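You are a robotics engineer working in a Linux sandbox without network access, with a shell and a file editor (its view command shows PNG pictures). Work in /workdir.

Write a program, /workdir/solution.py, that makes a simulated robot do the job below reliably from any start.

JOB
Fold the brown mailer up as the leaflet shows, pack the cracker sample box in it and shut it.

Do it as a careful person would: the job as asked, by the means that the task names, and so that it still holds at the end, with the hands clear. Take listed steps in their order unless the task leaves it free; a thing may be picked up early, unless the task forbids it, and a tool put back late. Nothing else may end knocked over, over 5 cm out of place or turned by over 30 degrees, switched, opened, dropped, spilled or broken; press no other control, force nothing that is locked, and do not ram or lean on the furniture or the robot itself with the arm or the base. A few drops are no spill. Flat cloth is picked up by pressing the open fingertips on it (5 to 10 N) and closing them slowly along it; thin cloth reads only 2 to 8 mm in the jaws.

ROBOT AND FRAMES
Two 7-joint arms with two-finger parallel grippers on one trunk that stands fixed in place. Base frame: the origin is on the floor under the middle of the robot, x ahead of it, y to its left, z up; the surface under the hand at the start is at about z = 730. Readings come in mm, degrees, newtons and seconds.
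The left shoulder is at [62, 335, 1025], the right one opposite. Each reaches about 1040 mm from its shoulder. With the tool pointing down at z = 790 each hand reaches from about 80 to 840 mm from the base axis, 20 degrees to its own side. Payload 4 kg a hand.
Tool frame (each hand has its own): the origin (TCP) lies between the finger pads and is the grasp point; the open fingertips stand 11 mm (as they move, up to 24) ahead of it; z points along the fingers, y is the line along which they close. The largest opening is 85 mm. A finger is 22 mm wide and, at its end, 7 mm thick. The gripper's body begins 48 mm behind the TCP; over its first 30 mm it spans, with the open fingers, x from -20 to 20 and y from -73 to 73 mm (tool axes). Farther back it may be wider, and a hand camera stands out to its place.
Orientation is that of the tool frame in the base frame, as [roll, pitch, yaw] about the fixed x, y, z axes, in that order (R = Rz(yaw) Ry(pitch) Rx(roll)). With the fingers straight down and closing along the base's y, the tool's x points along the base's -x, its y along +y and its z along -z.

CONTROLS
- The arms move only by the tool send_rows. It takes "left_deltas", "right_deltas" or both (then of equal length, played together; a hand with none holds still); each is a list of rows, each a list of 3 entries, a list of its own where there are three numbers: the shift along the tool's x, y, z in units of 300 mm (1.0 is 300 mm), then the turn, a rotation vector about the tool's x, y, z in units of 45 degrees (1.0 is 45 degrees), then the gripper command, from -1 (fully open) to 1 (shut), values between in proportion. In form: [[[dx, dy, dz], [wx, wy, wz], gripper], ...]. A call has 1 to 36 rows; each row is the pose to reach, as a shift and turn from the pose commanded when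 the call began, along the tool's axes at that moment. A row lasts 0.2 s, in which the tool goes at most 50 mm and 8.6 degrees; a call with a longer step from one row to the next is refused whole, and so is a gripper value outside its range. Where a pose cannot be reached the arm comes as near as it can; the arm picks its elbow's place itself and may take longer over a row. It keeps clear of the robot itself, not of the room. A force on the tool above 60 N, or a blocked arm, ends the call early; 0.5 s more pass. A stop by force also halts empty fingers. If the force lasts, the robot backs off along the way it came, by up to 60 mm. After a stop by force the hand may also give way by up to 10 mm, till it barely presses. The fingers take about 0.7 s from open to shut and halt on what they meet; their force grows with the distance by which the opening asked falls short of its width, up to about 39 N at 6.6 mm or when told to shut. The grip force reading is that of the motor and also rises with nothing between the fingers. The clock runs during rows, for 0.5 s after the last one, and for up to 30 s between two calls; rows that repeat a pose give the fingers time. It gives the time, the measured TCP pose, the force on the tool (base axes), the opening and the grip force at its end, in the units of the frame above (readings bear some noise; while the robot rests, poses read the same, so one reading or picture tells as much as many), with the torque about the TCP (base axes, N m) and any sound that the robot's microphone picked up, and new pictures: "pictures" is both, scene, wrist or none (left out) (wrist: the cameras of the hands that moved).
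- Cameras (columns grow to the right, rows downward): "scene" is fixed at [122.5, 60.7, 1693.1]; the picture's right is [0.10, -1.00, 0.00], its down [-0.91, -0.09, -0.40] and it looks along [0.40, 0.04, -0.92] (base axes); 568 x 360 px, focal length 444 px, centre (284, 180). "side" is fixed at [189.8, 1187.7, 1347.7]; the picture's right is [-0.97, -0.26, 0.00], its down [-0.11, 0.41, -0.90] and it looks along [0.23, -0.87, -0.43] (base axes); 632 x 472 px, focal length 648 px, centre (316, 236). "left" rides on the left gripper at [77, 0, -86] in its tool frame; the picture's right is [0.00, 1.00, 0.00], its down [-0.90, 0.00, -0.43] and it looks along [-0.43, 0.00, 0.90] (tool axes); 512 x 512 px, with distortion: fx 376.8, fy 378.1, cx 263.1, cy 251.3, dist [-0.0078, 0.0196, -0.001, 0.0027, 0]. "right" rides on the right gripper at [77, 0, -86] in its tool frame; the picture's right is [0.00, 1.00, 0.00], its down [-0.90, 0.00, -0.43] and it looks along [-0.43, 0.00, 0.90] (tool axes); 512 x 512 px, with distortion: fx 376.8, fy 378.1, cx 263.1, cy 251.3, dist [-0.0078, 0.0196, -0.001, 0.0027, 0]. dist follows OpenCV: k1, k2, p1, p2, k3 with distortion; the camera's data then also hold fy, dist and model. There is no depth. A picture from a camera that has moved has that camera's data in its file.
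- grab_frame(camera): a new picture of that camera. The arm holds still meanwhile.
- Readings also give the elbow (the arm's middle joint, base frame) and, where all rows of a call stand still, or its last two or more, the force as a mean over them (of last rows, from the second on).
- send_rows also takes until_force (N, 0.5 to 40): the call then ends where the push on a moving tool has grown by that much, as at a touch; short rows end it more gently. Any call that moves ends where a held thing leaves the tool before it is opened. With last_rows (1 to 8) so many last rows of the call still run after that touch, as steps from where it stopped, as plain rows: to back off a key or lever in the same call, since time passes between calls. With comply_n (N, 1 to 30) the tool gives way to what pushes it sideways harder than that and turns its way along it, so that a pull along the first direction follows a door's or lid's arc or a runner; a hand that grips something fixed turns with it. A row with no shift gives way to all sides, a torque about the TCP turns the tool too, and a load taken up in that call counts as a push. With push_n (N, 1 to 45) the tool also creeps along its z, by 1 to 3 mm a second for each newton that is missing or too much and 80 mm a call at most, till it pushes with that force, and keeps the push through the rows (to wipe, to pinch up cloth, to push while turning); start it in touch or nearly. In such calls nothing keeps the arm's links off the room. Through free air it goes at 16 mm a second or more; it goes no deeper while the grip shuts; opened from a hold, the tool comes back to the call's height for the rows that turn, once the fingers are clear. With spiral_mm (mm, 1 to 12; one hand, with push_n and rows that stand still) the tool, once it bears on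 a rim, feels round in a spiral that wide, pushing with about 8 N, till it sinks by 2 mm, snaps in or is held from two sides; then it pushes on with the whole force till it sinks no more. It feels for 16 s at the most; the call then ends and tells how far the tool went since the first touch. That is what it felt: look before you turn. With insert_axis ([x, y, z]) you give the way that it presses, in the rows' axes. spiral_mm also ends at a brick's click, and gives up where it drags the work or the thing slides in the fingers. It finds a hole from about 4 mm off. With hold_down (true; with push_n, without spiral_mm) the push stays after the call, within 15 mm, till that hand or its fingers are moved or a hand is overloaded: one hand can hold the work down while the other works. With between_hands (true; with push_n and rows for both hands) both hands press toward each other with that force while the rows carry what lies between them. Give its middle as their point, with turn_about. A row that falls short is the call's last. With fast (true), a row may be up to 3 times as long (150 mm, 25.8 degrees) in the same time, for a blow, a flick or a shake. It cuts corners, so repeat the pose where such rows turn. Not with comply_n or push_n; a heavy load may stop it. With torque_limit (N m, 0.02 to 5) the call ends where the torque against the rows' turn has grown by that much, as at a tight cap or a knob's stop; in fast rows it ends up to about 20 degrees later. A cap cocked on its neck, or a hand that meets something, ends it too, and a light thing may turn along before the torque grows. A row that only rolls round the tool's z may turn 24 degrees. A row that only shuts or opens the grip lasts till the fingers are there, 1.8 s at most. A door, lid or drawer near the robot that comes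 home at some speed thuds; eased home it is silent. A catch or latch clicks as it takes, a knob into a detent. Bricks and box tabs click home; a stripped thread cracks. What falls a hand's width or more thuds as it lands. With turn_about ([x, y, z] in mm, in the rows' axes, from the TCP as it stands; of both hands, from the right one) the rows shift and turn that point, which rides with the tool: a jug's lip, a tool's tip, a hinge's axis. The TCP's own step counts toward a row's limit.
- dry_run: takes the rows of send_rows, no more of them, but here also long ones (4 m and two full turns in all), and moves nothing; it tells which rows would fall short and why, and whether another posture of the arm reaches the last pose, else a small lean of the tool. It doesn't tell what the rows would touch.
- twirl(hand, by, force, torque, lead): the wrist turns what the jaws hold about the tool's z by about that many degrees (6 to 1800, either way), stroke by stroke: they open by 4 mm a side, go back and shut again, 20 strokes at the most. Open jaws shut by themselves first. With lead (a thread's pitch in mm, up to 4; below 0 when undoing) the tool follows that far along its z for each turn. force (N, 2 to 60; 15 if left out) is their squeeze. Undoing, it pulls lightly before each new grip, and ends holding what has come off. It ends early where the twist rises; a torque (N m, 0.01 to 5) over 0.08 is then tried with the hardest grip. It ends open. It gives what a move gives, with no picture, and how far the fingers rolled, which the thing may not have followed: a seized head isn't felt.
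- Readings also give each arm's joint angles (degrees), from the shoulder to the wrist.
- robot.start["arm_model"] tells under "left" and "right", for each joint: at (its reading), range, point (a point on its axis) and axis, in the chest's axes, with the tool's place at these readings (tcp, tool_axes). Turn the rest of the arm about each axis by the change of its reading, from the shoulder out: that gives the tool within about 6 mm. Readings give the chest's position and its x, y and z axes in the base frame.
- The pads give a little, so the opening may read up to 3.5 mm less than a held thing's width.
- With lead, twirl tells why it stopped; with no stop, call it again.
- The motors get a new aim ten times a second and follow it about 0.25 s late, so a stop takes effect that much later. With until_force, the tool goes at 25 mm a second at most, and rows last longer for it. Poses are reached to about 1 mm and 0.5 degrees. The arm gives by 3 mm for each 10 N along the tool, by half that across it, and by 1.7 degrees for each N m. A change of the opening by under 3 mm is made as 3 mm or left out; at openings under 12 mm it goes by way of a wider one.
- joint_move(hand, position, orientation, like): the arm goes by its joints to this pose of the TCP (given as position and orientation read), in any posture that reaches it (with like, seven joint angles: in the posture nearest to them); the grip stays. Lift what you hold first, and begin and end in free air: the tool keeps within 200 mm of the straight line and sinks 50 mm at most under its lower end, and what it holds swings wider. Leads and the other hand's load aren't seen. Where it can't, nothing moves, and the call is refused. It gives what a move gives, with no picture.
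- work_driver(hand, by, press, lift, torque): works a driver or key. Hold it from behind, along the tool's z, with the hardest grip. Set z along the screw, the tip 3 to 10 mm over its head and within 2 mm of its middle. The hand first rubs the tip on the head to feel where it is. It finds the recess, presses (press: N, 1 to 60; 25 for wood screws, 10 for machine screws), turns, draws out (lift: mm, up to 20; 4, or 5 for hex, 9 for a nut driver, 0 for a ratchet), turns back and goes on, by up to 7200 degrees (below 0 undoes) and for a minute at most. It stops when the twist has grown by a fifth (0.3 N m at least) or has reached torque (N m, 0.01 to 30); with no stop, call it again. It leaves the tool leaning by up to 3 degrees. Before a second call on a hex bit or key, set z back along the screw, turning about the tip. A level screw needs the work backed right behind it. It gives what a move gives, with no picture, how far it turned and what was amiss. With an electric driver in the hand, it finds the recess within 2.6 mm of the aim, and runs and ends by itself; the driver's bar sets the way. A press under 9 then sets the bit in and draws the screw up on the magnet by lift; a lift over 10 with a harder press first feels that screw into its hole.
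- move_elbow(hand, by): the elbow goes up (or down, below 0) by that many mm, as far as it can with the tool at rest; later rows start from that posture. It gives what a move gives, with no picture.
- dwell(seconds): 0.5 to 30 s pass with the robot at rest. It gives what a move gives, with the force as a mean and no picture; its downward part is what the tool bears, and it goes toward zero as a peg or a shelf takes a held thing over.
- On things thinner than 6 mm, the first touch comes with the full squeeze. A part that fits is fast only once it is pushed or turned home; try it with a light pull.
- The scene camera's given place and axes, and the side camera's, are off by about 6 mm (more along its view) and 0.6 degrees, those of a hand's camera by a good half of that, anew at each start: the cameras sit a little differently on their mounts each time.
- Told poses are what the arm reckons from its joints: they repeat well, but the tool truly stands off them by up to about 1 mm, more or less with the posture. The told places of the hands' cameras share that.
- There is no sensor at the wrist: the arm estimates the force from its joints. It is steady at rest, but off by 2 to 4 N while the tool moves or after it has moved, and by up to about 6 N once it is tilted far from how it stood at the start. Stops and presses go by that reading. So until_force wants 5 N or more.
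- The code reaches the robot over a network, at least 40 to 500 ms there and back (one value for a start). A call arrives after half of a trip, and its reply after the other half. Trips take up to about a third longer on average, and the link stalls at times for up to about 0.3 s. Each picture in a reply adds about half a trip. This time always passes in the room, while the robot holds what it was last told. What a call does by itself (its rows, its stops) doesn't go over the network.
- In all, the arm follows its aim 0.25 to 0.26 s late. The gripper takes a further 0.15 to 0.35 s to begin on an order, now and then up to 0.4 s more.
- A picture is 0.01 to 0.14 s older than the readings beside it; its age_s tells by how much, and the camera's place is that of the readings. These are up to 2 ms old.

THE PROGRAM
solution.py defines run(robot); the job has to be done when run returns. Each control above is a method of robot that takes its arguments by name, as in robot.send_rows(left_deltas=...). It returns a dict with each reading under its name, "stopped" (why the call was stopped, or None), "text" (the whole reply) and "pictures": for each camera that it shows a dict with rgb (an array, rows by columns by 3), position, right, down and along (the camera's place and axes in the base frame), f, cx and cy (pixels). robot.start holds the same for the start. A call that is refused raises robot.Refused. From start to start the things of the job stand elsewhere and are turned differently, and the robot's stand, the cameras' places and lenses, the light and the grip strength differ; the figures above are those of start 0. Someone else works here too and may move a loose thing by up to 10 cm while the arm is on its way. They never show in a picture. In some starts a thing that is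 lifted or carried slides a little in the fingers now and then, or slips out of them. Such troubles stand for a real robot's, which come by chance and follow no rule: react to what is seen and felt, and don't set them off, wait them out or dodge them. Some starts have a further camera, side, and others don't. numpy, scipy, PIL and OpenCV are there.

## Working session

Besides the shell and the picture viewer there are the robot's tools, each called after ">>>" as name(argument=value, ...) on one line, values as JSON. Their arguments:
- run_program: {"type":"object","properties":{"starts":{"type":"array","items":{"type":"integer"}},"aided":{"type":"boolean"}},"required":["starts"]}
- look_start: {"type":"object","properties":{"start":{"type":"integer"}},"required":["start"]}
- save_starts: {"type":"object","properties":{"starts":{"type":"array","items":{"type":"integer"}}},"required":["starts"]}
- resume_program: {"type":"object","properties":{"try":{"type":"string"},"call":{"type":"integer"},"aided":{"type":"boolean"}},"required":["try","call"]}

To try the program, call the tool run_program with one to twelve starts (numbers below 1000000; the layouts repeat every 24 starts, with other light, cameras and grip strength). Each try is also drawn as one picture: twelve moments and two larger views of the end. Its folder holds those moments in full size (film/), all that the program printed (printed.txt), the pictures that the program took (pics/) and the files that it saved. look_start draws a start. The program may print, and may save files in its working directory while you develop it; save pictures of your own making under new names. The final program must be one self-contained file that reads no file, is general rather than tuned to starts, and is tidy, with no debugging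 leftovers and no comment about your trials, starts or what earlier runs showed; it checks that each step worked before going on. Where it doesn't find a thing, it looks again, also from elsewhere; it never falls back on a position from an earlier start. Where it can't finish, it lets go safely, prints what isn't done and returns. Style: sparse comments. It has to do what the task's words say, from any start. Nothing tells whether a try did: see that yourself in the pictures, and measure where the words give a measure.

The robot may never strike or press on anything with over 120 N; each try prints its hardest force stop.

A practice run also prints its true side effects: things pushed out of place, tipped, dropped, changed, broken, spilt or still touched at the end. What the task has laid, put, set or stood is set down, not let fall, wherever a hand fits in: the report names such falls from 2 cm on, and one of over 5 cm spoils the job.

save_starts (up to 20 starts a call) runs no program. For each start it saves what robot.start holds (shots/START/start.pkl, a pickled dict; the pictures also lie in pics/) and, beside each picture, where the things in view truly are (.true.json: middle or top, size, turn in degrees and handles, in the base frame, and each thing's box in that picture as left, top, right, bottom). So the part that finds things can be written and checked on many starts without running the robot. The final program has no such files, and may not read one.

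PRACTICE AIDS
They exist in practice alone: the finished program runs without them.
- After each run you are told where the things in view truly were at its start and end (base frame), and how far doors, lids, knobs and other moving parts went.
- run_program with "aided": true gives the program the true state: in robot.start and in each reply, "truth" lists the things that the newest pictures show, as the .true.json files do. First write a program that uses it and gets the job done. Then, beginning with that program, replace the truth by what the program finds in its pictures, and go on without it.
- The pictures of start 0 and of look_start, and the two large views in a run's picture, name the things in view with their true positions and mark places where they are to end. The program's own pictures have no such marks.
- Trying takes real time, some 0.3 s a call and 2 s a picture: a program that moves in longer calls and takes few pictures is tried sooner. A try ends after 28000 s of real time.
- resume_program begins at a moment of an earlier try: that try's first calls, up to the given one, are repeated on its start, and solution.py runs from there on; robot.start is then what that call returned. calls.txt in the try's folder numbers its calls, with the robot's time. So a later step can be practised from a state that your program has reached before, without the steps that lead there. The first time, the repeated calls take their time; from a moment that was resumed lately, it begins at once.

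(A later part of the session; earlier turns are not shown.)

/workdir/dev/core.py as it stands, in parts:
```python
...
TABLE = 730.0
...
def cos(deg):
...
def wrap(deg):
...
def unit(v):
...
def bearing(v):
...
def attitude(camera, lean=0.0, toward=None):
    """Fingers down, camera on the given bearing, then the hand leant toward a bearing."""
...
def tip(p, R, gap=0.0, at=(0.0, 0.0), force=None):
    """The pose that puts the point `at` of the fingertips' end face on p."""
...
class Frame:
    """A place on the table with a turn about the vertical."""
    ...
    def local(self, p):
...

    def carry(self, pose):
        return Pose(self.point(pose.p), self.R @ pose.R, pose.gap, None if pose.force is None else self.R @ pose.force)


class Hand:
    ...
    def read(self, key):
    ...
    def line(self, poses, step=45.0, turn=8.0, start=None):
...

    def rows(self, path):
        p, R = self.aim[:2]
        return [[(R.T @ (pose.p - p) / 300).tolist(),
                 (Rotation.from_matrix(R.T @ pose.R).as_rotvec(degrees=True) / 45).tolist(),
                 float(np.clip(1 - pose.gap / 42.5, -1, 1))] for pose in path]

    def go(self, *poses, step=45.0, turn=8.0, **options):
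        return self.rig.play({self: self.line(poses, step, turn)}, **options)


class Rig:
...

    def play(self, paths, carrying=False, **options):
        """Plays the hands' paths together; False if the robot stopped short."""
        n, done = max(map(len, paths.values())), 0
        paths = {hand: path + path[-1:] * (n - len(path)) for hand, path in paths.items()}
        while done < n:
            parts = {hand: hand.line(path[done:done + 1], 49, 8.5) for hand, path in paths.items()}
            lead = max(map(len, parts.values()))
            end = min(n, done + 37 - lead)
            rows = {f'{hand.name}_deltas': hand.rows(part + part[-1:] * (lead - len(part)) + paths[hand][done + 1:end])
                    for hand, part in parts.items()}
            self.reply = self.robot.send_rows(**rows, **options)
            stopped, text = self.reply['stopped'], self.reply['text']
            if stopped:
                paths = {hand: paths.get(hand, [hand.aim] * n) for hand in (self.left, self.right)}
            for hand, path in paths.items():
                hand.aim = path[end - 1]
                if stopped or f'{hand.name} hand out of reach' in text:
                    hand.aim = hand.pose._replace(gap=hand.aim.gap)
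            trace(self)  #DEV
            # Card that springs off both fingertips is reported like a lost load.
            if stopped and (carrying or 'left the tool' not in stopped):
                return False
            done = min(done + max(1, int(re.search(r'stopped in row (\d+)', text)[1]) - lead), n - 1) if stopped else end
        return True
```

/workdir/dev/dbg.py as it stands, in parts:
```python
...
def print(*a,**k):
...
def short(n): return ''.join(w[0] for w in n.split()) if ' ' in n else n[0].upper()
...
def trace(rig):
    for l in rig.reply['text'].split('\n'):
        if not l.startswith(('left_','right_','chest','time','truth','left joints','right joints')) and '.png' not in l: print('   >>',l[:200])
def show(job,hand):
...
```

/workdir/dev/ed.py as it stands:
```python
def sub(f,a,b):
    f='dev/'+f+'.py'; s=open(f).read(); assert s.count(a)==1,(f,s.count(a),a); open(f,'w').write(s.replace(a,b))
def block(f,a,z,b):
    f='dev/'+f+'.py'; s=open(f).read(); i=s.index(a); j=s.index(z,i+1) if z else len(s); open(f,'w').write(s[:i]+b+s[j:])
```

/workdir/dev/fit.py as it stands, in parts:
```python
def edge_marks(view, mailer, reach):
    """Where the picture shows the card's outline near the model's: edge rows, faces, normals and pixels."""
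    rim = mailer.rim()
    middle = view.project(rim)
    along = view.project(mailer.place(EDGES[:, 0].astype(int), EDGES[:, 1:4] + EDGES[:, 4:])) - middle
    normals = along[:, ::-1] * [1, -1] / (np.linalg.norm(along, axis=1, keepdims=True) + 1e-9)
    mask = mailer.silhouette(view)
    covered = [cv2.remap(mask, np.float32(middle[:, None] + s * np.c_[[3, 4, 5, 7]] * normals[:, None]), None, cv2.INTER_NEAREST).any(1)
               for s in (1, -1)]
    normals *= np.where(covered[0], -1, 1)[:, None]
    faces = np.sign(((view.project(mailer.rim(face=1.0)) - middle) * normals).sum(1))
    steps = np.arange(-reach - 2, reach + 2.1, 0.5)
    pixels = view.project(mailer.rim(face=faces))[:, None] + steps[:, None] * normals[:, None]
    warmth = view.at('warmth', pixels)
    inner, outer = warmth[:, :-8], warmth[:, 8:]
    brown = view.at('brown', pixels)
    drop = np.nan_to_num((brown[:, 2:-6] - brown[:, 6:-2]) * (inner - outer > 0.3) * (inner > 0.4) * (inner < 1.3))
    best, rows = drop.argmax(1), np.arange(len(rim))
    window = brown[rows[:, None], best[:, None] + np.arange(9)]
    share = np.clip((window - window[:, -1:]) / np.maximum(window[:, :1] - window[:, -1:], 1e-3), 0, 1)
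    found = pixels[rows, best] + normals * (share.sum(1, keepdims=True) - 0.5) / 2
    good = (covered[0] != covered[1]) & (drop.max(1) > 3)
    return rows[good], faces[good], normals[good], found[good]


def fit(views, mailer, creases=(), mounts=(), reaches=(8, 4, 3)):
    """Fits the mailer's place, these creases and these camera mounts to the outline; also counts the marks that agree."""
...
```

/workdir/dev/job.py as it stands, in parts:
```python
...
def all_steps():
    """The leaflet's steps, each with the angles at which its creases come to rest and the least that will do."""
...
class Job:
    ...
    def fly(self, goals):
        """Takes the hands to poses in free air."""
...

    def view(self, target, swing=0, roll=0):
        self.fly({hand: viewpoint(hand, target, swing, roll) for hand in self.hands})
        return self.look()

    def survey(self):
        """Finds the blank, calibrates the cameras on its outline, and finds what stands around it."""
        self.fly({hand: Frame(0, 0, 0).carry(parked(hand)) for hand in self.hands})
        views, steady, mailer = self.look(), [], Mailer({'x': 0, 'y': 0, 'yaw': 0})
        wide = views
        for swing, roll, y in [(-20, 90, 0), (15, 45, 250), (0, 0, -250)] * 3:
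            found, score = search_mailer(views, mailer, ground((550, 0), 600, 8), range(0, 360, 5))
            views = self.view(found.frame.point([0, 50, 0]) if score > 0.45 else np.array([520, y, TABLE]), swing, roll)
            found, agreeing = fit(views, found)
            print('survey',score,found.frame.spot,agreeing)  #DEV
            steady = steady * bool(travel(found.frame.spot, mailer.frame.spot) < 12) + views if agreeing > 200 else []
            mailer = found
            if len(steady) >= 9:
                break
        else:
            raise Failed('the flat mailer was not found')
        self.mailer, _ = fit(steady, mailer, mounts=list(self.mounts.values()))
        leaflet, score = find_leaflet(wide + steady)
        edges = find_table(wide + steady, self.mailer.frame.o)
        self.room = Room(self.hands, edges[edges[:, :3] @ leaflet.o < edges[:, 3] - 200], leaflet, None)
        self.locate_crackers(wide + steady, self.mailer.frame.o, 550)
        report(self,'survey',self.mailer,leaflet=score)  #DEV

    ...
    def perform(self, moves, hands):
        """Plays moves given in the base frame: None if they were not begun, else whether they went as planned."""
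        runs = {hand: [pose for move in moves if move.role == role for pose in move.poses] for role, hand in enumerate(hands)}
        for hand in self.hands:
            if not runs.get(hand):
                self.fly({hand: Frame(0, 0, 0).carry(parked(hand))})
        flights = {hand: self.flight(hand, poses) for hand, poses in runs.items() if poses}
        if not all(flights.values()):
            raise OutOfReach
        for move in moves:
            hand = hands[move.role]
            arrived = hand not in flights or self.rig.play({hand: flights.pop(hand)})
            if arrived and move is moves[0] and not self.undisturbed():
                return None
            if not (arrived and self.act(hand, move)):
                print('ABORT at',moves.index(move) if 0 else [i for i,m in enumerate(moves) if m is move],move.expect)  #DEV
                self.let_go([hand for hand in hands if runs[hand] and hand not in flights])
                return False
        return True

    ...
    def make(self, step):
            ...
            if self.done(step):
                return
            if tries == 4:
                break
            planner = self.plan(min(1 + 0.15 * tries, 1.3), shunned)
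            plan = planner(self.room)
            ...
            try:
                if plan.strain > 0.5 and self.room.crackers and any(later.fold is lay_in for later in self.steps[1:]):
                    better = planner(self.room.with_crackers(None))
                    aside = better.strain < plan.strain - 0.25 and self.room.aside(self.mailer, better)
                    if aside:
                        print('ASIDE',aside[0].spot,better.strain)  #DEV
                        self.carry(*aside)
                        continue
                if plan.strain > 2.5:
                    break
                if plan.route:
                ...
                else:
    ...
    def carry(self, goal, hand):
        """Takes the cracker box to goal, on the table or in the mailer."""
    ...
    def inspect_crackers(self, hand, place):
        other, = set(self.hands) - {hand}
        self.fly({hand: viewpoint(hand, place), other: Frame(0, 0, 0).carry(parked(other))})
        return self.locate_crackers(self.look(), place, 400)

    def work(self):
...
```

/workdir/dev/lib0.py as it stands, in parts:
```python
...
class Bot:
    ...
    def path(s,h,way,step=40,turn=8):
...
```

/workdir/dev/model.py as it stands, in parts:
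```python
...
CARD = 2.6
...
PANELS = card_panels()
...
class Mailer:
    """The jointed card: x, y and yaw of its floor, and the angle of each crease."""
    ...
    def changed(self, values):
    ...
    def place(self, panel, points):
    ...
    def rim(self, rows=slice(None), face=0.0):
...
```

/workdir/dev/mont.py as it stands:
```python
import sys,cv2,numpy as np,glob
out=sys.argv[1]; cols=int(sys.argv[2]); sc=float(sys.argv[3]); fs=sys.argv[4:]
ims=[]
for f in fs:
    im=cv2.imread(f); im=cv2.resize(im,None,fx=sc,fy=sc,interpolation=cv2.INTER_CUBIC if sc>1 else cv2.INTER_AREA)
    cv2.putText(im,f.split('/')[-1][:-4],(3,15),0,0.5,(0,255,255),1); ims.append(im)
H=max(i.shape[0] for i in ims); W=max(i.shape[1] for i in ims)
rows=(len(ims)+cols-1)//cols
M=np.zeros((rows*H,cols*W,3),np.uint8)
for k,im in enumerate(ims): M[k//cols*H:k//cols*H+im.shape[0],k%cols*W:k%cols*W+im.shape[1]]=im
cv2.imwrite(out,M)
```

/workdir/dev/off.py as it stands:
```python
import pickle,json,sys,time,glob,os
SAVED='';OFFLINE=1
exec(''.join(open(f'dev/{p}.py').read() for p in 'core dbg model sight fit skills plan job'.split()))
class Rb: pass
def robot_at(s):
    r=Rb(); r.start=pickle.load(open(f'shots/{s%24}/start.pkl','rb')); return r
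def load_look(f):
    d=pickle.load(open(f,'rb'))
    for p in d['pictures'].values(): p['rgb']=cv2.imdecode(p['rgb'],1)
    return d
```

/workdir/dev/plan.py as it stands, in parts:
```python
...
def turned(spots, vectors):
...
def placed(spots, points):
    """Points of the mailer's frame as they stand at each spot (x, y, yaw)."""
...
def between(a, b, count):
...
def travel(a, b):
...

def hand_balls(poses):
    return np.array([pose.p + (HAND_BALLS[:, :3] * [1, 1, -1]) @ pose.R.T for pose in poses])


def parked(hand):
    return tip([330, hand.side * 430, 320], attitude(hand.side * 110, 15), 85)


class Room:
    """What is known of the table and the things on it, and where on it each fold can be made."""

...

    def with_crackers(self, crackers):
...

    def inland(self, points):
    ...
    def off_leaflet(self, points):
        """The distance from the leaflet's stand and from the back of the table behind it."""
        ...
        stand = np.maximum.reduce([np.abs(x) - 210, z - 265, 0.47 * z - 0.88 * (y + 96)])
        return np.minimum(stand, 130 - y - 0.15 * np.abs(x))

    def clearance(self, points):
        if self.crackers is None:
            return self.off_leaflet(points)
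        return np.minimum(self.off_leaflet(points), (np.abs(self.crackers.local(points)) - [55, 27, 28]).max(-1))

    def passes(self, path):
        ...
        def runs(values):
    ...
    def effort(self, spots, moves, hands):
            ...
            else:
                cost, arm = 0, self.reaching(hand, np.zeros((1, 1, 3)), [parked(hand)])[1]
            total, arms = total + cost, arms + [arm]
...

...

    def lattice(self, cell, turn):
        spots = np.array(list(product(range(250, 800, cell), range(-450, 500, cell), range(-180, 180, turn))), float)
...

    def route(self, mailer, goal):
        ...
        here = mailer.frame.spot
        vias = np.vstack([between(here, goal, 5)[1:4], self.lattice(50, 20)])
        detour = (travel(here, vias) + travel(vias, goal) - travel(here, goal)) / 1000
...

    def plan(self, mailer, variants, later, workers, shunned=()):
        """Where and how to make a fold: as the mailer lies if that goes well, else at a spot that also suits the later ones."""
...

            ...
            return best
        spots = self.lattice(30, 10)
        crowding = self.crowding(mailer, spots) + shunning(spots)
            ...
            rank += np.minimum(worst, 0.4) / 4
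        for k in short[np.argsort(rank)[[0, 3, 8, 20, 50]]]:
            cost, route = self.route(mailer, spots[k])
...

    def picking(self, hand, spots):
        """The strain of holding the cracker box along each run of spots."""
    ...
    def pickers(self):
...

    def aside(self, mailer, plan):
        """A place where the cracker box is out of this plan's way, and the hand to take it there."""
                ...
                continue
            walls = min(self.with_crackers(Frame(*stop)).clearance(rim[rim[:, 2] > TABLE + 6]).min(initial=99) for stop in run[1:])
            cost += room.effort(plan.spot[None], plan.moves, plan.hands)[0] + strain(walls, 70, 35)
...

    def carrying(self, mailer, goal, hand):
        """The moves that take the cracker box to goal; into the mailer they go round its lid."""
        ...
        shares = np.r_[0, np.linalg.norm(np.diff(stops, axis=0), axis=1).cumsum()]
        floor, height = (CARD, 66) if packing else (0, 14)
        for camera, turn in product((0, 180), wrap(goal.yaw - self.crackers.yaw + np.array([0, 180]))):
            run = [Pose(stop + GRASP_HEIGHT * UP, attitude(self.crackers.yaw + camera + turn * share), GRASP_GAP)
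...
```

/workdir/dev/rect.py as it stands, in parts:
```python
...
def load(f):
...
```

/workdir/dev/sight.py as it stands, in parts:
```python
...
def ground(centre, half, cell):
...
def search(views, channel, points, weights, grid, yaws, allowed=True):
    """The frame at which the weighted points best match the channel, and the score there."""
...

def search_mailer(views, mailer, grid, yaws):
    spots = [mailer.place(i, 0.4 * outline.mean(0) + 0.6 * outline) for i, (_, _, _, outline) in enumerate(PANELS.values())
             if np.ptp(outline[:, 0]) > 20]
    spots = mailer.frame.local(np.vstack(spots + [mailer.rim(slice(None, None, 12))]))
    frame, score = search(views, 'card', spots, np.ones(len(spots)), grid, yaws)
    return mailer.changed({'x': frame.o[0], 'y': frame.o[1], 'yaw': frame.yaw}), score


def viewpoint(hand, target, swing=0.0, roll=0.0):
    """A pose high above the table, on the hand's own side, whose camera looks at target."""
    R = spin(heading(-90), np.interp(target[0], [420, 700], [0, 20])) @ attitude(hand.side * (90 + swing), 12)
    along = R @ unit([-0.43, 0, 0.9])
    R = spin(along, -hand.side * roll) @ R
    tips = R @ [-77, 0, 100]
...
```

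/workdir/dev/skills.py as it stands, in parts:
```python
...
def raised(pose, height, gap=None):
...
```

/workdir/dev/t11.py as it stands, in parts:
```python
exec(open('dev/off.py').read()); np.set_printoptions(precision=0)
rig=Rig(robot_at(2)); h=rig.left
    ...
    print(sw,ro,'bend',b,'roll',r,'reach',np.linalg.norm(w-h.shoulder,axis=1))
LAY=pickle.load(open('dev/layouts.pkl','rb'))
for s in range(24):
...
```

```bash
cd /workdir; python3 - <<'E'
exec(open('dev/ed.py').read())
sub('sight','-hand.side * roll','hand.side * roll')
block('core','    def rows(self, path):','    def go(','''    def rows(self, path):
        (p, R), rows, last = self.aim[:2], [], np.zeros(3)
        for pose in path:
            turn = Rotation.from_matrix(R.T @ pose.R).as_rotvec(degrees=True)
            last = turn - 360 * unit(turn) if np.linalg.norm(turn - last) > 180 else turn
            rows.append([(R.T @ (pose.p - p) / 300).tolist(), (last / 45).tolist(), float(np.clip(1 - pose.gap / 42.5, -1, 1))])
        return rows

''')
block('core','    def play(','','''    def play(self, paths, carrying=False, **options):
        """Plays the hands' paths together; False if the robot was stopped on the way."""
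        n, done = max(map(len, paths.values())), 0
        paths = {hand: path + path[-1:] * (n - len(path)) for hand, path in paths.items()}
        while done < n:
            parts = {hand: hand.line(path[done:done + 1], 49, 8.5) for hand, path in paths.items()}
            lead = max(map(len, parts.values()))
            end = min(n, done + max(1, 37 - lead), *(i for hand, path in paths.items() for i in range(done + 1, n)
                                                    if np.trace(hand.aim.R.T @ path[i].R) < 1 + 2 * cos(160)))
            parts = {hand: (part + part[-1:] * (lead - len(part)) + paths[hand][done + 1:end])[:36] for hand, part in parts.items()}
            self.reply = self.robot.send_rows(**{f'{hand.name}_deltas': hand.rows(part) for hand, part in parts.items()}, **options)
            stopped, text = self.reply['stopped'], self.reply['text']
            cut = re.search(r'(?:stopped in|as far as the arm can:) row (\\d+)', text)
            for hand in self.left, self.right:
                if hand in parts:
                    hand.aim = parts[hand][:cut and int(cut[1])][-1]
                if stopped or f'{hand.name} hand out of reach' in text:
                    hand.aim = hand.pose._replace(gap=hand.aim.gap)
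            trace(self)  #DEV
            # Card that springs off both fingertips is reported like a lost load.
            if stopped and (carrying or 'left the tool' not in stopped):
                return False
            done = done + max(1, int(cut[1]) - lead) if cut else end
            done = min(done, n - 1) if stopped else done
        return True
''')
sub('plan',"130 - y - 0.15 * np.abs(x)","125 - y - 0.15 * np.abs(x)")
block('plan','def parked','class Room','''def parked(hand, target):
    """A pose for an idle hand, drawn back toward its shoulder and away from the work."""
    return tip([300, hand.side * np.clip(hand.side * target[1] + 380, 280, 520), 300], attitude(hand.side * 115, 8), 85)


''')
sub('plan',"[parked(hand)])[1]","[parked(hand, np.zeros(3))])[1]")
s=open('dev/job.py').read()
s=s.replace("self.fly({hand: Frame(0, 0, 0).carry(parked(hand)) for hand in self.hands})","self.park(self.hands, sum(hand.aim.p for hand in self.hands) / 2)")
s=s.replace("""        for hand in self.hands:
            if not runs.get(hand):
                self.fly({hand: Frame(0, 0, 0).carry(parked(hand))})
""","""        for hand in self.hands:
            if not runs.get(hand):
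                self.park([hand], max((pose.p for pose in runs[hands[0]]), key=lambda p: hand.side * p[1]))
""")
s=s.replace("""        other, = set(self.hands) - {hand}
        self.fly({hand: viewpoint(hand, place), other: Frame(0, 0, 0).carry(parked(other))})
""","""        self.park(set(self.hands) - {hand}, place)
        self.fly({hand: viewpoint(hand, place)})
""")
s=s.replace("""    def view(self""","""    def park(self, hands, target):
        self.fly({hand: raised(parked(hand, target), TABLE) for hand in hands})

    def view(self""")
s=s.replace("[(-20, 90, 0), (15, 45, 250), (0, 0, -250)]","[(-20, 70, 0), (10, 35, 250), (0, 0, -250)]")
s=s.replace("""            found, agreeing = fit(views, found)
""","""            found, agreeing = fit(views, search_mailer(views, found, ground(found.frame.o, 440, 8), found['yaw'] + np.arange(-40, 41, 4))[0])
""")
open('dev/job.py','w').write(s)
block('sight','def search_mailer','def viewpoint','''def search_mailer(views, mailer, grid, yaws):
    """The place where these views show card at the mailer's panels and none on the table beside them."""
    card = np.vstack([mailer.place(i, 0.4 * outline.mean(0) + 0.6 * outline) for i, (_, _, _, outline) in enumerate(PANELS.values())
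                      if np.ptp(outline[:, 0]) > 20] + [mailer.rim(slice(None, None, 12))])
    around = ground(mailer.frame.o, 340, 20).reshape(-1, 3)
    beside = around[np.abs(np.linalg.norm((around[:, None] - mailer.rim())[..., :2], axis=-1).min(1) - 25) < 10]
    beside = beside[np.linalg.norm((beside[:, None] - card)[..., :2], axis=-1).min(1) > 30]
    frame, score = search(views, 'card', mailer.frame.local(np.vstack([card, beside])), np.r_[[1] * len(card), [-1] * len(beside)], grid, yaws)
    return mailer.changed({'x': frame.o[0], 'y': frame.o[1], 'yaw': frame.yaw}), score


''')
sub('dbg',"'right joints'))","'right joints','hardest press','stops so far'))")
E
sed -i 's/for sw,ro in .*/for sw,ro in ((0,0),(-20,70),(-10,90),(10,35),(-30,50)):/; /^LAY/,$d' dev/t11.py; python3 dev/t11.py
```

```text
0 0 bend [71. 79. 67. 69. 80. 58. 58. 71. 54.] roll [ 99.  62. 122.  88.  55. 119.  85.  53.  91.] reach [446. 463. 567. 503. 557. 578. 520. 576. 543.]
-20 70 bend [62. 81. 39. 61. 85. 30. 53. 79. 47.] roll [-17. -44.  18. -23. -43.  13. -26. -45. -20.] reach [392. 468. 472. 465. 578. 498. 491. 599. 509.]
-10 90 bend [66. 85. 31. 63. 88. 28. 58. 83. 51.] roll [-44. -67.   2. -47. -63.  -6. -51. -65. -44.] reach [335. 440. 391. 409. 554. 417. 437. 578. 450.]
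10 35 bend [55. 71. 44. 47. 65. 31. 33. 56. 24.] roll [ 89.  20. 119.  65.  15. 114.  58.  12.  68.] reach [353. 376. 461. 385. 458. 452. 386. 468. 400.]
-30 50 bend [64. 80. 53. 65. 85. 44. 56. 77. 50.] roll [  7. -21.  34.   0. -23.  30.  -2. -24.   3.] reach [457. 503. 559. 527. 606. 583. 551. 625. 575.]
```

```bash
cd /workdir; python3 - <<'E'
exec(open('dev/ed.py').read())
block('plan','    def lattice','        centres','''    def lattice(self, cell, turn, mailer=None):
        """Spots all over the table; a flat mailer can be slid but not turned."""
        yaws = [mailer.frame.yaw] if mailer and mailer['front'] < 60 else range(-180, 180, turn)
        spots = np.array(list(product(range(250, 800, cell), range(-450, 500, cell), yaws)), float)
''')
sub('plan','self.lattice(50, 20)','self.lattice(50, 20, mailer)')
sub('plan','self.lattice(30, 10)','self.lattice(30, 10, mailer)')
E
cat > dev/t7.py <<'E'
exec(open('dev/off.py').read())
np.set_printoptions(precision=0,suppress=True); LAY=pickle.load(open('dev/layouts.pkl','rb')); ST=all_steps()[:int(os.environ.get('N',11))]; ALL=all_steps()
for s in map(int,sys.argv[1:]):
    rig=Rig(robot_at(s)); F,E,m,c=LAY[s]; F=Frame(*F); E=np.array([e for e in E if -110<wrap(bearing(e)-F.yaw)<20])
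    room=Room((rig.left,rig.right),E,F,Frame(*c) if not os.environ.get('NOC') else None); M=Mailer(dict(zip(('x','y','yaw'),m))); out=[]; t=time.time()
    for i,st in enumerate(ST):
        later=[];N=M.changed(st.rest)
        for g in ALL[i+1:i+6]: later.append(list(g.fold(N,1))); N=N.changed(g.rest)
        pl=lambda r:r.plan(M,list(st.fold(M,1)),later,room.pickers() if i==6 else room.hands); P=pl(room)
        if P.strain>.5 and i<6:
            Q=pl(room.with_crackers(None)); a=Q.strain<P.strain-.25 and room.aside(M,Q)
            if a: out.append(f'C{room.crackers.spot}{a[0].spot}{a[1].name[0]}'.replace('.','')); room.carrying(M,*a); room.crackers=a[0]; P=pl(room)
        out.append((f'>{len(P.route)}{P.spot}'.replace('.','') if P.route else '')+f'{"FBeesspwwtL"[i]}{P.hands[0].name[0]}{P.strain:.1f}')
        M=M.changed(st.rest|dict(zip(('x','y','yaw'),P.spot)))
        if i==6: room.carrying(M,M.frame,P.hands[0]); room.crackers=None
    print(s,m,re.sub(' +',' ',' '.join(out)),f'{time.time()-t:.0f}s',flush=True)
E
N=2 python3 dev/t7.py 2 6 10 11 17 9 & N=2 python3 dev/t7.py 7 8 12 13 21; wait; python3 dev/mk.py stop=4
```

```text
2 [551.0, 104.0, -44.0] >1[520 240 -44]Fr0.2 >1[580 120 0]Bl0.2 1s
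7 [592.0, 5.0, -68.0] Fr0.1 >1[ 550 -120 -20]Bl0.9 2s
8 [540.0, -65.0, -136.0] Fl0.2 >1[640 -30 170]Br1.4 2s
12 [626.0, 218.0, -154.0] Fl0.1 C[ 539 -47 -171][ 610 -210 -180]r >1[550 -30 -10]Bl0.2 2s
13 [623.0, -104.0, -47.0] >1[670 -60 -47]Fr0.3 C[ 462 -280 89][ 290 -130 90]r >1[580 -60 160]Br0.2 2s
21 [619.0, 154.0, -115.0] Fl0.3 C[ 584 -157 109][ 770 390 -180]l >1[ 550 30 -170]Br0.2 3sTraceback (most recent call last):
  File "/workdir/dev/t7.py", line 12, in <module>
    if a: out.append(f'C{room.crackers.spot}{a[0].spot}{a[1].name[0]}'.replace('.','')); room.carrying(M,*a); room.crackers=a[0]; P=pl(room)
                                                                                                                                    ~~^^^^^^
  File "/workdir/dev/t7.py", line 9, in <lambda>
    pl=lambda r:r.plan(M,list(st.fold(M,1)),later,room.pickers() if i==6 else room.hands); P=pl(room)
                ~~~~~~^^^^^^^^^^^^^^^^^^^^^^^^^^^^^^^^^^^^^^^^^^^^^^^^^^^^^^^^^^^^^^^^^^^
  File "<string>", line 975, in plan
IndexError: index 50 is out of bounds for axis 0 with size 46
```

```bash
cd /workdir; python3 - <<'E'
exec(open('dev/ed.py').read())
sub('plan',"for k in short[np.argsort(rank)[[0, 3, 8, 20, 50]]]:","for k in short[np.argsort(rank)[[k for k in (0, 3, 8, 20, 50) if k < len(short)]]]:")
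E
NOC=1 N=2 python3 dev/t7.py 7 8 9 11; cat dev/map.py | head -30; python3 dev/mont.py v/a.png 3 0.8 shots/{7,8,9,11,12,21}/pics/000_scene.png
```

```text
7 [592.0, 5.0, -68.0] Fr0.1 >1[550 -60 160]Br0.2 1s
8 [540.0, -65.0, -136.0] Fl0.2 >1[ 550 -120 160]Br0.2 1s
9 [625.0, -137.0, -56.0] Fr0.1 >1[550 -60 160]Br0.2 1s
11 [604.0, 284.0, -70.0] >1[550 180 -70]Fr0.2 >1[550 60 0]Bl0.2 1s
import sys; sys.path.insert(0,'dev')
from rect import *
ims=[]
for s in range(24):
    c=load(f'shots/{s}/pics/000_scene.png')
    im=rect(c,(0,0),-90,(-700,600),(0,1100),4.5,730)[:,:,::-1].copy()
    px=lambda x,y:(int((-y+700)/4.5),int((1100-x)/4.5))
    t=json.load(open(f'shots/{s}/pics/000_scene.true.json')); t=t if isinstance(t,list) else t.get('things',t)
    for x in t:
        if x['name'] in('mailer leaflet','cracker sample box'):
            a=np.radians(x['yaw']); u=np.array([np.cos(a),np.sin(a)]); v=np.array([-u[1],u[0]]); o=np.array(x['centre'][:2])
            cv2.polylines(im,[np.array([px(*(o+i*u*x['size'][0]/2+j*v*x['size'][1]/2)) for i,j in((1,1),(1,-1),(-1,-1),(-1,1))])],True,(0,0,255),1)
    for x in (400,500,600):
        for y in (0,100,200): cv2.circle(im,px(x,y),1,(255,255,0),-1)
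    for y in(335,-335): cv2.circle(im,px(62,y),int(720/4.5),(0,255,255),1)
    cv2.putText(im,str(s),(3,15),0,0.5,(0,255,255),1); ims.append(im)
cv2.imwrite('v/a.png',np.vstack([np.hstack(ims[i:i+6]) for i in range(0,24,6)]))
```

View /workdir/v/a.png

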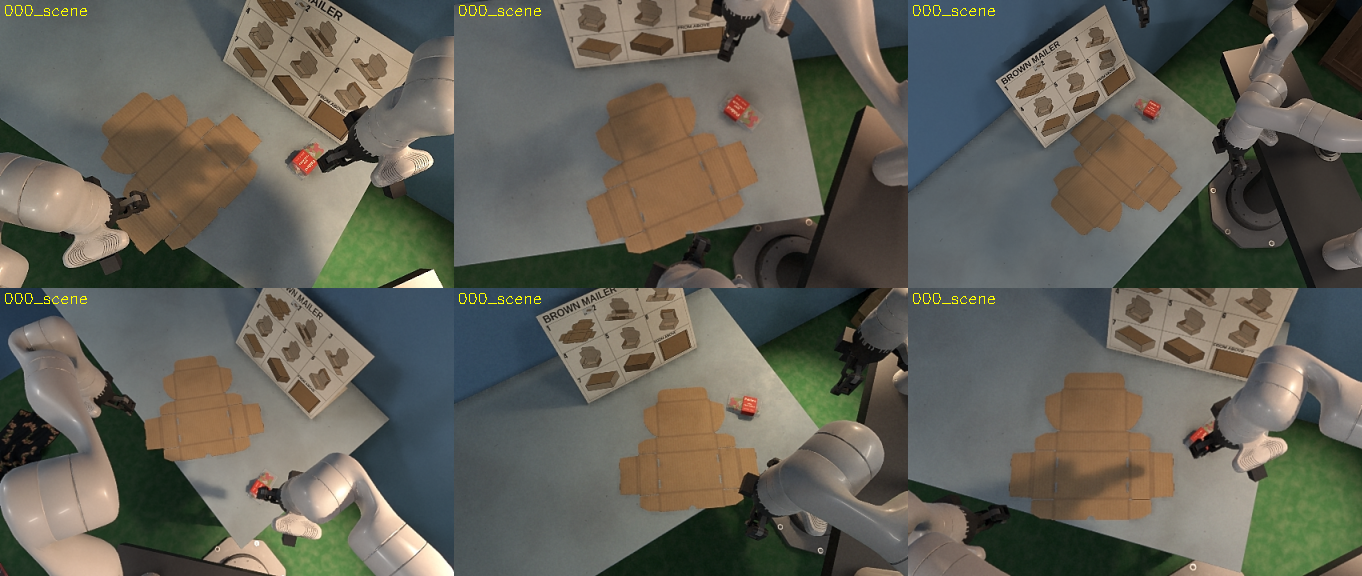

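```bash
cd /workdir; python3 - <<'E'
exec(open('dev/ed.py').read())
block('plan','    def aside','    def carrying','''    def asides(self, mailer):
        """Scattered places on the fringe of the work for the cracker box, each with its strain and the hand to take it there."""
        here, rim, chosen = self.crackers.spot, mailer.rim(), []
        spots = self.lattice(30, self.leaflet.yaw + np.array([0, 90]))
        spots = spots[self.inland(placed(spots, list(product((-55, 55), (-27, 27), [0])))).min(1) > 35]
        for spot in sorted(spots, key=lambda spot: -np.hypot(spot[0] - 560, spot[1])):
            if any(np.linalg.norm((spot - other)[:2]) < 120 for other in chosen):
                continue
            spot[2] = here[2] + wrap(2 * (spot[2] - here[2])) / 2
            run = between(here, spot, 10)
            cost, hand = min(((self.picking(hand, run[None])[0], hand) for hand in self.hands), key=lambda option: option[0])
            lid = min(self.with_crackers(Frame(*stop)).clearance(rim[rim[:, 2] > TABLE + 60]).min(initial=99) for stop in run[1:])
            if cost < 0.5 and lid > 60 and self.with_crackers(Frame(*spot)).off_crackers(rim).min() > 35:
                chosen.append(spot)
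                yield cost / 2 + travel(here, spot) / 2500, Frame(*spot), hand

''')
sub('plan','''        if self.crackers is None:
            return self.off_leaflet(points)
        return np.minimum(self.off_leaflet(points), (np.abs(self.crackers.local(points)) - [55, 27, 28]).max(-1))
''','''        return np.minimum(self.off_leaflet(points), self.off_crackers(points) if self.crackers else np.inf)
''')
sub('plan','''    def clearance(self''','''    def off_crackers(self, points):
        return (np.abs(self.crackers.local(points)) - [55, 27, 28]).max(-1)

    def clearance(self''')
sub('plan',"Frame(*stop)).clearance(","Frame(*stop)).off_crackers(")
block('plan','    def lattice','        spots = np.array(list(product(range(250','''    def lattice(self, cell, yaws):
''')
sub('plan','self.lattice(50, 20, mailer)','self.lattice(50, turns(mailer, 20))')
sub('plan','self.lattice(30, 10, mailer)','self.lattice(30, turns(mailer, 10))')
sub('plan','''def hand_balls''','''def turns(mailer, step):
    """The yaws that the mailer can be given: it turns only by its front wall."""
    return range(-180, 180, step) if mailer['front'] > 60 else [mailer.frame.yaw]


def hand_balls''')
sub('plan',"        floor, height = (CARD, 66) if packing else (0, 14)\n","""        rim = mailer.rim()
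        crossed = rim[np.linalg.norm((rim[:, None] - np.linspace(stops[0], stops[-1]))[..., :2], axis=-1).min(1) < 90]
        floor, height = CARD * packing, min(crossed[:, 2].max(initial=TABLE) - TABLE + 12, 66)
""")
sub('job','''                if plan.strain > 0.5 and self.room.crackers and any(later.fold is lay_in for later in self.steps[1:]):
                    better = planner(self.room.with_crackers(None))
                    aside = better.strain < plan.strain - 0.25 and self.room.aside(self.mailer, better)
                    if aside:
                        print('ASIDE',aside[0].spot,better.strain)  #DEV
                        self.carry(*aside)
                        continue
''','''                if step.fold is not lay_in and self.cleared_the_way(planner, plan.strain):
                    continue
''')
sub('job','''    def carry(self''','''    def cleared_the_way(self, planner, strain_now):
        """Moves the cracker box if the fold then goes much better."""
        if strain_now < 0.6 or self.room.crackers is None or planner(self.room.with_crackers(None)).strain > strain_now - 0.3:
            return False
        cost, place, hand = min(((cost + planner(self.room.with_crackers(place)).strain, place, hand)
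                                 for cost, place, hand in self.room.asides(self.mailer)), key=lambda option: option[0], default=[np.inf] * 3)
        print('ASIDE',cost,cost<9 and place.spot)  #DEV
        if cost < strain_now:
            self.carry(place, hand)
        return cost < strain_now

    def carry(self''')
s=open('dev/t7.py').read(); i=s.index('        if P.strain>.5'); j=s.index("        out.append((f'>")
open('dev/t7.py','w').write(s[:i]+'''        if P.strain>.6 and i<6 and pl(room.with_crackers(None)).strain<P.strain-.3:
            A=[(c+pl(room.with_crackers(p)).strain,p,h) for c,p,h in room.asides(M)]; c,*a=min(A,key=lambda o:o[0])
            if c<P.strain: out.append(f'C{len(A)}{room.crackers.spot}{a[0].spot}{a[1].name[0]}'.replace('.','')); room.carrying(M,*a); room.crackers=a[0]; P=pl(room)
'''+s[j:])
E
python3 dev/t7.py 0 1 2 3 4 5 6 7 8 9 10 11 > v/1.txt & python3 dev/t7.py 12 13 14 15 16 17 18 19 20 21 22 23 > v/2.txt; wait; cat v/1.txt v/2.txt | sed 's/\[[0-9., -]*\] //'; python3 dev/mk.py
```

```text
0 Fr0.0 >1[490 150 10]Bl0.2 >1[ 580 150 -100]er0.2 el0.0 sr0.0 sl0.2 pl0.0 >1[460 90 -90]wr0.2 wl0.0 >1[ 520 120 -150]tr0.2 Lr0.1 4s
1 Fl0.1 >1[580 150 0]Bl0.2 >1[ 520 300 -110]er0.2 el0.0 >1[580 210 -90]sr0.2 sl0.2 pl0.0 >1[ 430 150 -110]wr0.2 >1[610 60 -60]wl0.2 tl0.1 >1[550 60 -10]Ll0.2 4s
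2 >1[520 240 -44]Fr0.2 >1[580 120 0]Bl0.2 >1[ 520 270 -110]er0.2 el0.0 sr0.0 >1[ 580 60 -100]sl0.2 pl0.0 wr0.2 >1[580 0 -60]wl0.2 tl0.0 >1[580 0 -10]Ll0.2 4s
3 >1[400 300 6]Fr0.2 Bl0.1 >1[490 330 -90]er0.2 el0.1 sr0.1 >1[610 120 -90]sl0.2 pl0.0 >1[430 150 -90]wr0.2 wl0.1 tr0.2 >1[460 90 0]Ll0.2 5s
4 >1[550 150 103]Fl0.5 >1[580 90 0]Bl0.2 >1[580 180 -90]er0.2 el0.0 sr0.1 sl0.2 pl0.0 >1[ 520 90 -120]wr0.2 >1[580 0 -60]wl0.2 tl0.0 >1[550 0 -10]Ll0.2 4s
5 Fl0.1 >1[580 -90 150]Br0.3 >1[610 -60 -90]er0.2 el0.0 >1[ 610 -30 -110]sr0.2 >1[ 640 -120 -90]sl0.2 pr0.0 >1[ 580 0 -130]wr0.2 >1[550 -60 -70]wl0.2 tl0.0 >1[520 -90 -20]Ll0.2 4s
6 C8[ 387 -169 165][ 580 -180 176]r >1[370 30 -97]Fl1.0 >1[430 30 0]Bl0.2 >1[ 490 240 -100]er0.2 el0.0 sr0.0 >1[ 520 0 -100]sl0.2 pr0.0 wr0.0 >1[550 -30 -70]wl0.1 tl0.1 >1[550 -30 -10]Ll0.2 8s
7 Fr0.1 C4[ 527 -300 114][ 310 -150 121]r >1[580 -30 160]Br0.2 >1[ 610 30 -100]er0.2 el0.0 sr0.0 >1[640 -60 -90]sl0.1 pr0.0 >1[ 580 -30 -130]wr0.2 >1[550 -30 -70]wl0.1 tl0.1 >1[550 -60 -20]Ll0.2 8s
12 Fl0.1 C4[ 539 -47 -171][ 640 -240 140]r >1[550 -30 -10]Bl0.2 >1[ 580 150 -100]er0.2 el0.0 sr0.2 sl0.3 >1[ 520 90 -100]pr0.2 wr0.0 >1[580 0 -60]wl0.2 tl0.0 >1[580 0 -10]Ll0.2 8s
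13 >1[670 -60 -47]Fr0.3 C5[ 462 -280 89][ 310 -120 33]r >1[580 -60 160]Br0.2 >1[ 610 -30 -100]er0.2 el0.0 sr0.0 >1[ 610 -120 -90]sl0.2 pr0.0 >1[ 550 -90 -130]wr0.2 >1[520 -90 -70]wl0.2 tl0.0 >1[520 -90 -20]Ll0.2 11s
14 Fl0.2 >1[610 120 0]Bl0.4 >1[ 580 270 -100]er0.2 el0.2 >1[ 670 210 -100]sr0.3 >1[610 120 -90]sl0.2 pl0.0 >1[460 90 -90]wr0.2 wl0.0 tr0.3 >1[460 60 0]Ll0.2 4s
15 Fl0.1 C2[ 507 -204 -116][340 -90 -48]r >1[580 90 170]Br0.5 >1[ 610 120 -100]er0.2 el0.0 sr0.1 >1[610 30 -90]sl0.1 pl0.0 >1[ 520 60 -120]wr0.2 >1[580 0 -60]wl0.2 tl0.0 >1[580 0 -10]Ll0.2 6s
16 Fr0.1 >1[550 120 0]Bl0.2 >1[ 520 210 -100]er0.2 el0.0 sr0.0 >1[490 -30 -90]sl0.2 pr0.0 wr0.1 wl0.1 >1[ 520 -120 -30]tl0.2 Ll0.0 4s
17 >1[ 460 450 -132]Fl0.2 >1[460 240 10]Bl0.3 >1[ 550 150 -100]er0.2 el0.0 sr0.0 >1[580 60 -90]sl0.2 pl0.0 >1[430 150 -90]wr0.2 wl0.1 tr0.2 >1[460 90 0]Ll0.2 5s
18 Fl0.0 >1[580 30 -10]Bl0.2 >1[ 610 180 -100]er0.2 el0.1 sr0.0 >1[610 120 -90]sl0.2 pl0.0 >1[ 520 90 -110]wr0.2 >1[580 0 -60]wl0.2 tl0.0 >1[580 0 -10]Ll0.2 4s
19 Fl0.1 >1[580 60 -10]Bl0.3 >1[ 580 210 -100]er0.2 el0.0 sr0.1 >1[610 120 -90]sl0.2 pl0.0 >1[ 520 90 -120]wr0.2 >1[610 30 -60]wl0.2 tl0.0 >1[580 30 -10]Ll0.2 4s
20 Fr0.2 C4[ 387 -286 -164][ 340 -180 120]r >1[610 -60 160]Br0.2 >1[ 640 -30 -100]er0.2 el0.1 sr0.0 >1[ 580 -150 -100]sl0.2 pr0.0 >1[ 550 -120 -130]wr0.2 >1[520 -90 -70]wl0.2 tl0.0 >1[ 490 -120 -20]Ll0.2 8s
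21 Fl0.3 C3[ 584 -157 109][ 610 -300 143]r >1[490 -90 -20]Bl0.2 >1[640 90 -90]er0.2 el0.0 sr0.0 sl0.0 >1[460 -30 -90]pr0.2 wr0.0 wl0.0 >1[ 520 -120 -30]tl0.2 Ll0.0 8s
22 Fl0.2 >1[580 0 -10]Bl0.2 >1[640 120 -90]er0.3 el0.0 sr0.0 sl0.0 >1[ 550 60 -110]pr0.2 wr0.0 >1[580 0 -60]wl0.2 tl0.0 >1[580 0 -10]Ll0.2 3s
23 >1[ 640 210 -123]Fl0.2 >1[640 90 0]Bl0.4 >1[ 640 270 -110]er0.2 >1[ 520 150 -110]el0.2 sr0.0 >1[610 150 -90]sl0.2 pl0.0 >1[460 60 -90]wr0.2 wl0.0 tr0.3 >1[490 0 -10]Ll0.2 4sTraceback (most recent call last):
  File "/workdir/dev/t7.py", line 11, in <module>
    A=[(c+pl(room.with_crackers(p)).strain,p,h) for c,p,h in room.asides(M)]; c,*a=min(A,key=lambda o:o[0])
                                                                                   ~~~^^^^^^^^^^^^^^^^^^^^^
ValueError: min() iterable argument is empty
```

>>> run_program(starts=[2,10], aided=true)

```text
start 2: the program ran to its end; ended at 726 s after 408 calls; force stops 0; side effects: none; picture: runs/048_start2/film.png
truly, at the start (base frame, mm): brown mailer middle [551.0, 104.0, 731.0], turned -44.0 degrees; cracker sample box middle [546.0, -108.0, 744.0], turned -24.0 degrees; brown mailer inside top [553.0, 106.0, 733.0], turned -44.0 degrees; brown mailer left lid wing middle [597.0, 304.0, 731.0], turned to 0.0 degrees (shut 90.0, open 0.0); brown mailer left back ear middle [524.0, 251.0, 731.0], turned to 0.0 degrees (shut 90.0, open 0.0); brown mailer lid middle [672.0, 229.0, 731.0], turned to -0.0 degrees (shut 90.0, open 0.0); brown mailer left outer wall middle [461.0, 191.0, 731.0], turned to 0.0 degrees (shut 90.0, open 0.0); brown mailer left wall top middle [440.0, 212.0, 731.0], turned to 0.0 degrees (shut 90.0, open 0.0); brown mailer back wall middle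 [612.0, 167.0, 731.0], turned to -0.0 degrees (shut 90.0, open 0.0); brown mailer left inner wall middle [419.0, 232.0, 731.0], turned to 0.0 degrees (shut 90.0, open 0.0); brown mailer tuck flap middle [730.0, 288.0, 731.0], turned to -0.0 degrees (shut 90.0, open 0.0); brown mailer right front ear middle [578.0, -44.0, 731.0], turned to -0.0 degrees (shut 90.0, open 0.0); brown mailer left front ear middle [403.0, 127.0, 731.0], turned to -0.0 degrees (shut 90.0, open 0.0); brown mailer right lid wing middle [750.0, 156.0, 731.0], turned to 0.0 degrees (shut 90.0, open 0.0); brown mailer front wall middle [489.0, 41.0, 731.0], turned to 0.0 degrees (shut 90.0, open 0.0); brown mailer right inner wall middle [683.0, -25.0, 731.0], turned to 0.0 degrees (shut 90.0, open 0.0)
truly, at the end (base frame, mm): brown mailer middle [549.0, 0.0, 731.0], turned -110.0 degrees; cracker sample box middle [549.0, 0.0, 747.0], turned -109.0 degrees; brown mailer inside top [553.0, -1.0, 733.0], turned -110.0 degrees; brown mailer right lid wing middle [600.0, -131.0, 838.0], turned to 0.2 degrees (shut 90.0, open 0.0); brown mailer tuck flap middle [674.0, -45.0, 909.0], turned to -1.0 degrees (shut 90.0, open 0.0); brown mailer left lid wing middle [673.0, 68.0, 838.0], turned to 0.0 degrees (shut 90.0, open 0.0); brown mailer right wall top middle [517.0, -89.0, 785.0], turned to 85.0 degrees (shut 90.0, open 0.0); brown mailer left wall top middle [582.0, 90.0, 785.0], turned to 79.0 degrees (shut 90.0, open 0.0); brown mailer lid middle [635.0, -31.0, 837.0], turned to -28.9 degrees (shut 90.0, open 0.0); brown mailer left front ear middle [550.0, 101.0, 757.0], turned to 89.5 degrees (shut 90.0, open 0.0); brown mailer right back ear middle [549.0, -101.0, 757.0], turned to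 89.5 degrees (shut 90.0, open 0.0); brown mailer right outer wall middle [516.0, -92.0, 758.0], turned to 89.5 degrees (shut 90.0, open 0.0); brown mailer right inner wall middle [518.0, -86.0, 759.0], turned to 94.2 degrees (shut 90.0, open 0.0); brown mailer left inner wall middle [581.0, 86.0, 760.0], turned to 100.1 degrees (shut 90.0, open 0.0); brown mailer left outer wall middle [583.0, 93.0, 758.0], turned to 89.6 degrees (shut 90.0, open 0.0); brown mailer right front ear middle [485.0, -78.0, 757.0], turned to 89.5 degrees (shut 90.0, open 0.0)
truly, parts that move: brown mailer left lid wing turns from 90 (shut) to 0 (open) degrees: 0 at the start, 0 to 0.1 on the way, 0 at the end; brown mailer left back ear turns from 90 (shut) to 0 (open) degrees: 0 at the start, -36 to 144.3 on the way, 89.5 at the end; brown mailer lid turns from 90 (shut) to 0 (open) degrees: -0 at the start, -58.7 to 53.4 on the way, -28.9 at the end; brown mailer left outer wall turns from 90 (shut) to 0 (open) degrees: 0 at the start, 0 to 90.6 on the way, 89.6 at the end; brown mailer left wall top turns from 90 (shut) to 0 (open) degrees: 0 at the start, 0 to 80.5 on the way, 79 at the end; brown mailer back wall turns from 90 (shut) to 0 (open) degrees: -0 at the start, -0 to 148.8 on the way, 89.5 at the end; brown mailer left inner wall turns from 90 (shut) to 0 (open) degrees: 0 at the start, 0 to 140.8 on the way, 100.1 at the end; brown mailer tuck flap turns from 90 (shut) to 0 (open) degrees: -0 at the start, -7.7 to 7 on the way, -1 at the end
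Stopped: could not bend the right wing in. Not done: bend the right wing in, bend the left wing in, bend the tuck flap in, shut the lid.

start 10: the program ran to its end; ended at 143 s after 85 calls; force stops 0; side effects: none; picture: runs/048_start10/film.png
truly, at the start (base frame, mm): brown mailer middle [485.0, 226.0, 731.0], turned -124.0 degrees; cracker sample box middle [457.0, -42.0, 744.0], turned 147.0 degrees; brown mailer inside top [488.0, 224.0, 733.0], turned -124.0 degrees; brown mailer left front ear middle [481.0, 375.0, 731.0], turned to -0.0 degrees (shut 90.0, open 0.0); brown mailer left inner wall middle [588.0, 379.0, 731.0], turned to 0.0 degrees (shut 90.0, open 0.0); brown mailer left wall top middle [571.0, 354.0, 731.0], turned to 0.0 degrees (shut 90.0, open 0.0); brown mailer left outer wall middle [555.0, 330.0, 731.0], turned to 0.0 degrees (shut 90.0, open 0.0); brown mailer left back ear middle [625.0, 279.0, 731.0], turned to 0.0 degrees (shut 90.0, open 0.0); brown mailer front wall middle [412.0, 275.0, 731.0], turned to 0.0 degrees (shut 90.0, open 0.0); brown mailer right back ear middle [489.0, 76.0, 731.0], turned to 0.0 degrees (shut 90.0, open 0.0); brown mailer right inner wall middle [382.0, 73.0, 731.0], turned to 0.0 degrees (shut 90.0, open 0.0); brown mailer right lid wing middle [572.0, 39.0, 731.0], turned to 0.0 degrees (shut 90.0, open 0.0); brown mailer right wall top middle [399.0, 97.0, 731.0], turned to 0.0 degrees (shut 90.0, open 0.0); brown mailer back wall middle [558.0, 177.0, 731.0], turned to -0.0 degrees (shut 90.0, open 0.0); brown mailer right outer wall middle [415.0, 122.0, 731.0], turned to 0.0 degrees (shut 90.0, open 0.0); brown mailer left lid wing middle [691.0, 216.0, 731.0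], turned to 0.0 degrees (shut 90.0, open 0.0)
truly, at the end (base frame, mm): brown mailer middle [594.0, 259.0, 732.0], turned -124.0 degrees; cracker sample box middle [457.0, -42.0, 744.0], turned 147.0 degrees; brown mailer inside top [598.0, 257.0, 733.0], turned -124.0 degrees; brown mailer left front ear middle [591.0, 409.0, 732.0], turned to 0.0 degrees (shut 90.0, open 0.0); brown mailer right back ear middle [597.0, 109.0, 732.0], turned to 0.1 degrees (shut 90.0, open 0.0); brown mailer right inner wall middle [491.0, 107.0, 732.0], turned to 0.0 degrees (shut 90.0, open 0.0); brown mailer right wall top middle [507.0, 131.0, 732.0], turned to 0.0 degrees (shut 90.0, open 0.0); brown mailer right outer wall middle [524.0, 156.0, 732.0], turned to 0.1 degrees (shut 90.0, open 0.0); brown mailer front wall middle [522.0, 309.0, 732.0], turned to 0.1 degrees (shut 90.0, open 0.0); brown mailer right lid wing middle [680.0, 72.0, 732.0], turned to 0.0 degrees (shut 90.0, open 0.0); brown mailer left outer wall middle [665.0, 362.0, 732.0], turned to 0.0 degrees (shut 90.0, open 0.0); brown mailer left wall top middle [682.0, 387.0, 732.0], turned to -0.0 degrees (shut 90.0, open 0.0); brown mailer left inner wall middle [698.0, 411.0, 732.0], turned to -0.0 degrees (shut 90.0, open 0.0); brown mailer right front ear middle [454.0, 207.0, 732.0], turned to 0.1 degrees (shut 90.0, open 0.0); brown mailer back wall middle [667.0, 209.0, 732.0], turned to 0.0 degrees (shut 90.0, open 0.0); brown mailer lid middle [739.0, 161.0, 732.0], turned to 0.0 degrees (shut 90.0, open 0.0)
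truly, parts that move: brown mailer left front ear turns from 90 (shut) to 0 (open) degrees: -0 at the start, -0 to -0 on the way, 0 at the end; brown mailer left inner wall turns from 90 (shut) to 0 (open) degrees: 0 at the start, 0 to 0 on the way, -0 at the end; brown mailer left wall top turns from 90 (shut) to 0 (open) degrees: 0 at the start, 0 to 0 on the way, -0 at the end; brown mailer left outer wall turns from 90 (shut) to 0 (open) degrees: 0 at the start, 0 to 0 on the way, 0 at the end; brown mailer left back ear turns from 90 (shut) to 0 (open) degrees: 0 at the start, 0 to 0.1 on the way, 0.1 at the end; brown mailer front wall turns from 90 (shut) to 0 (open) degrees: 0 at the start, 0 to 0.1 on the way, 0.1 at the end; brown mailer right back ear turns from 90 (shut) to 0 (open) degrees: 0 at the start, 0 to 0.1 on the way, 0.1 at the end; brown mailer right inner wall turns from 90 (shut) to 0 (open) degrees: 0 at the start, 0 to 0 on the way, 0 at the end
Stopped: could not fold the front wall up. Not done: fold the front wall up, fold the back wall up, turn the right ears in, turn the left ears in, roll the right wall over and lock it, roll the left wall over and lock it, pack the cracker box, bend the right wing in, bend the left wing in, bend the tuck flap in, shut the lid.
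```

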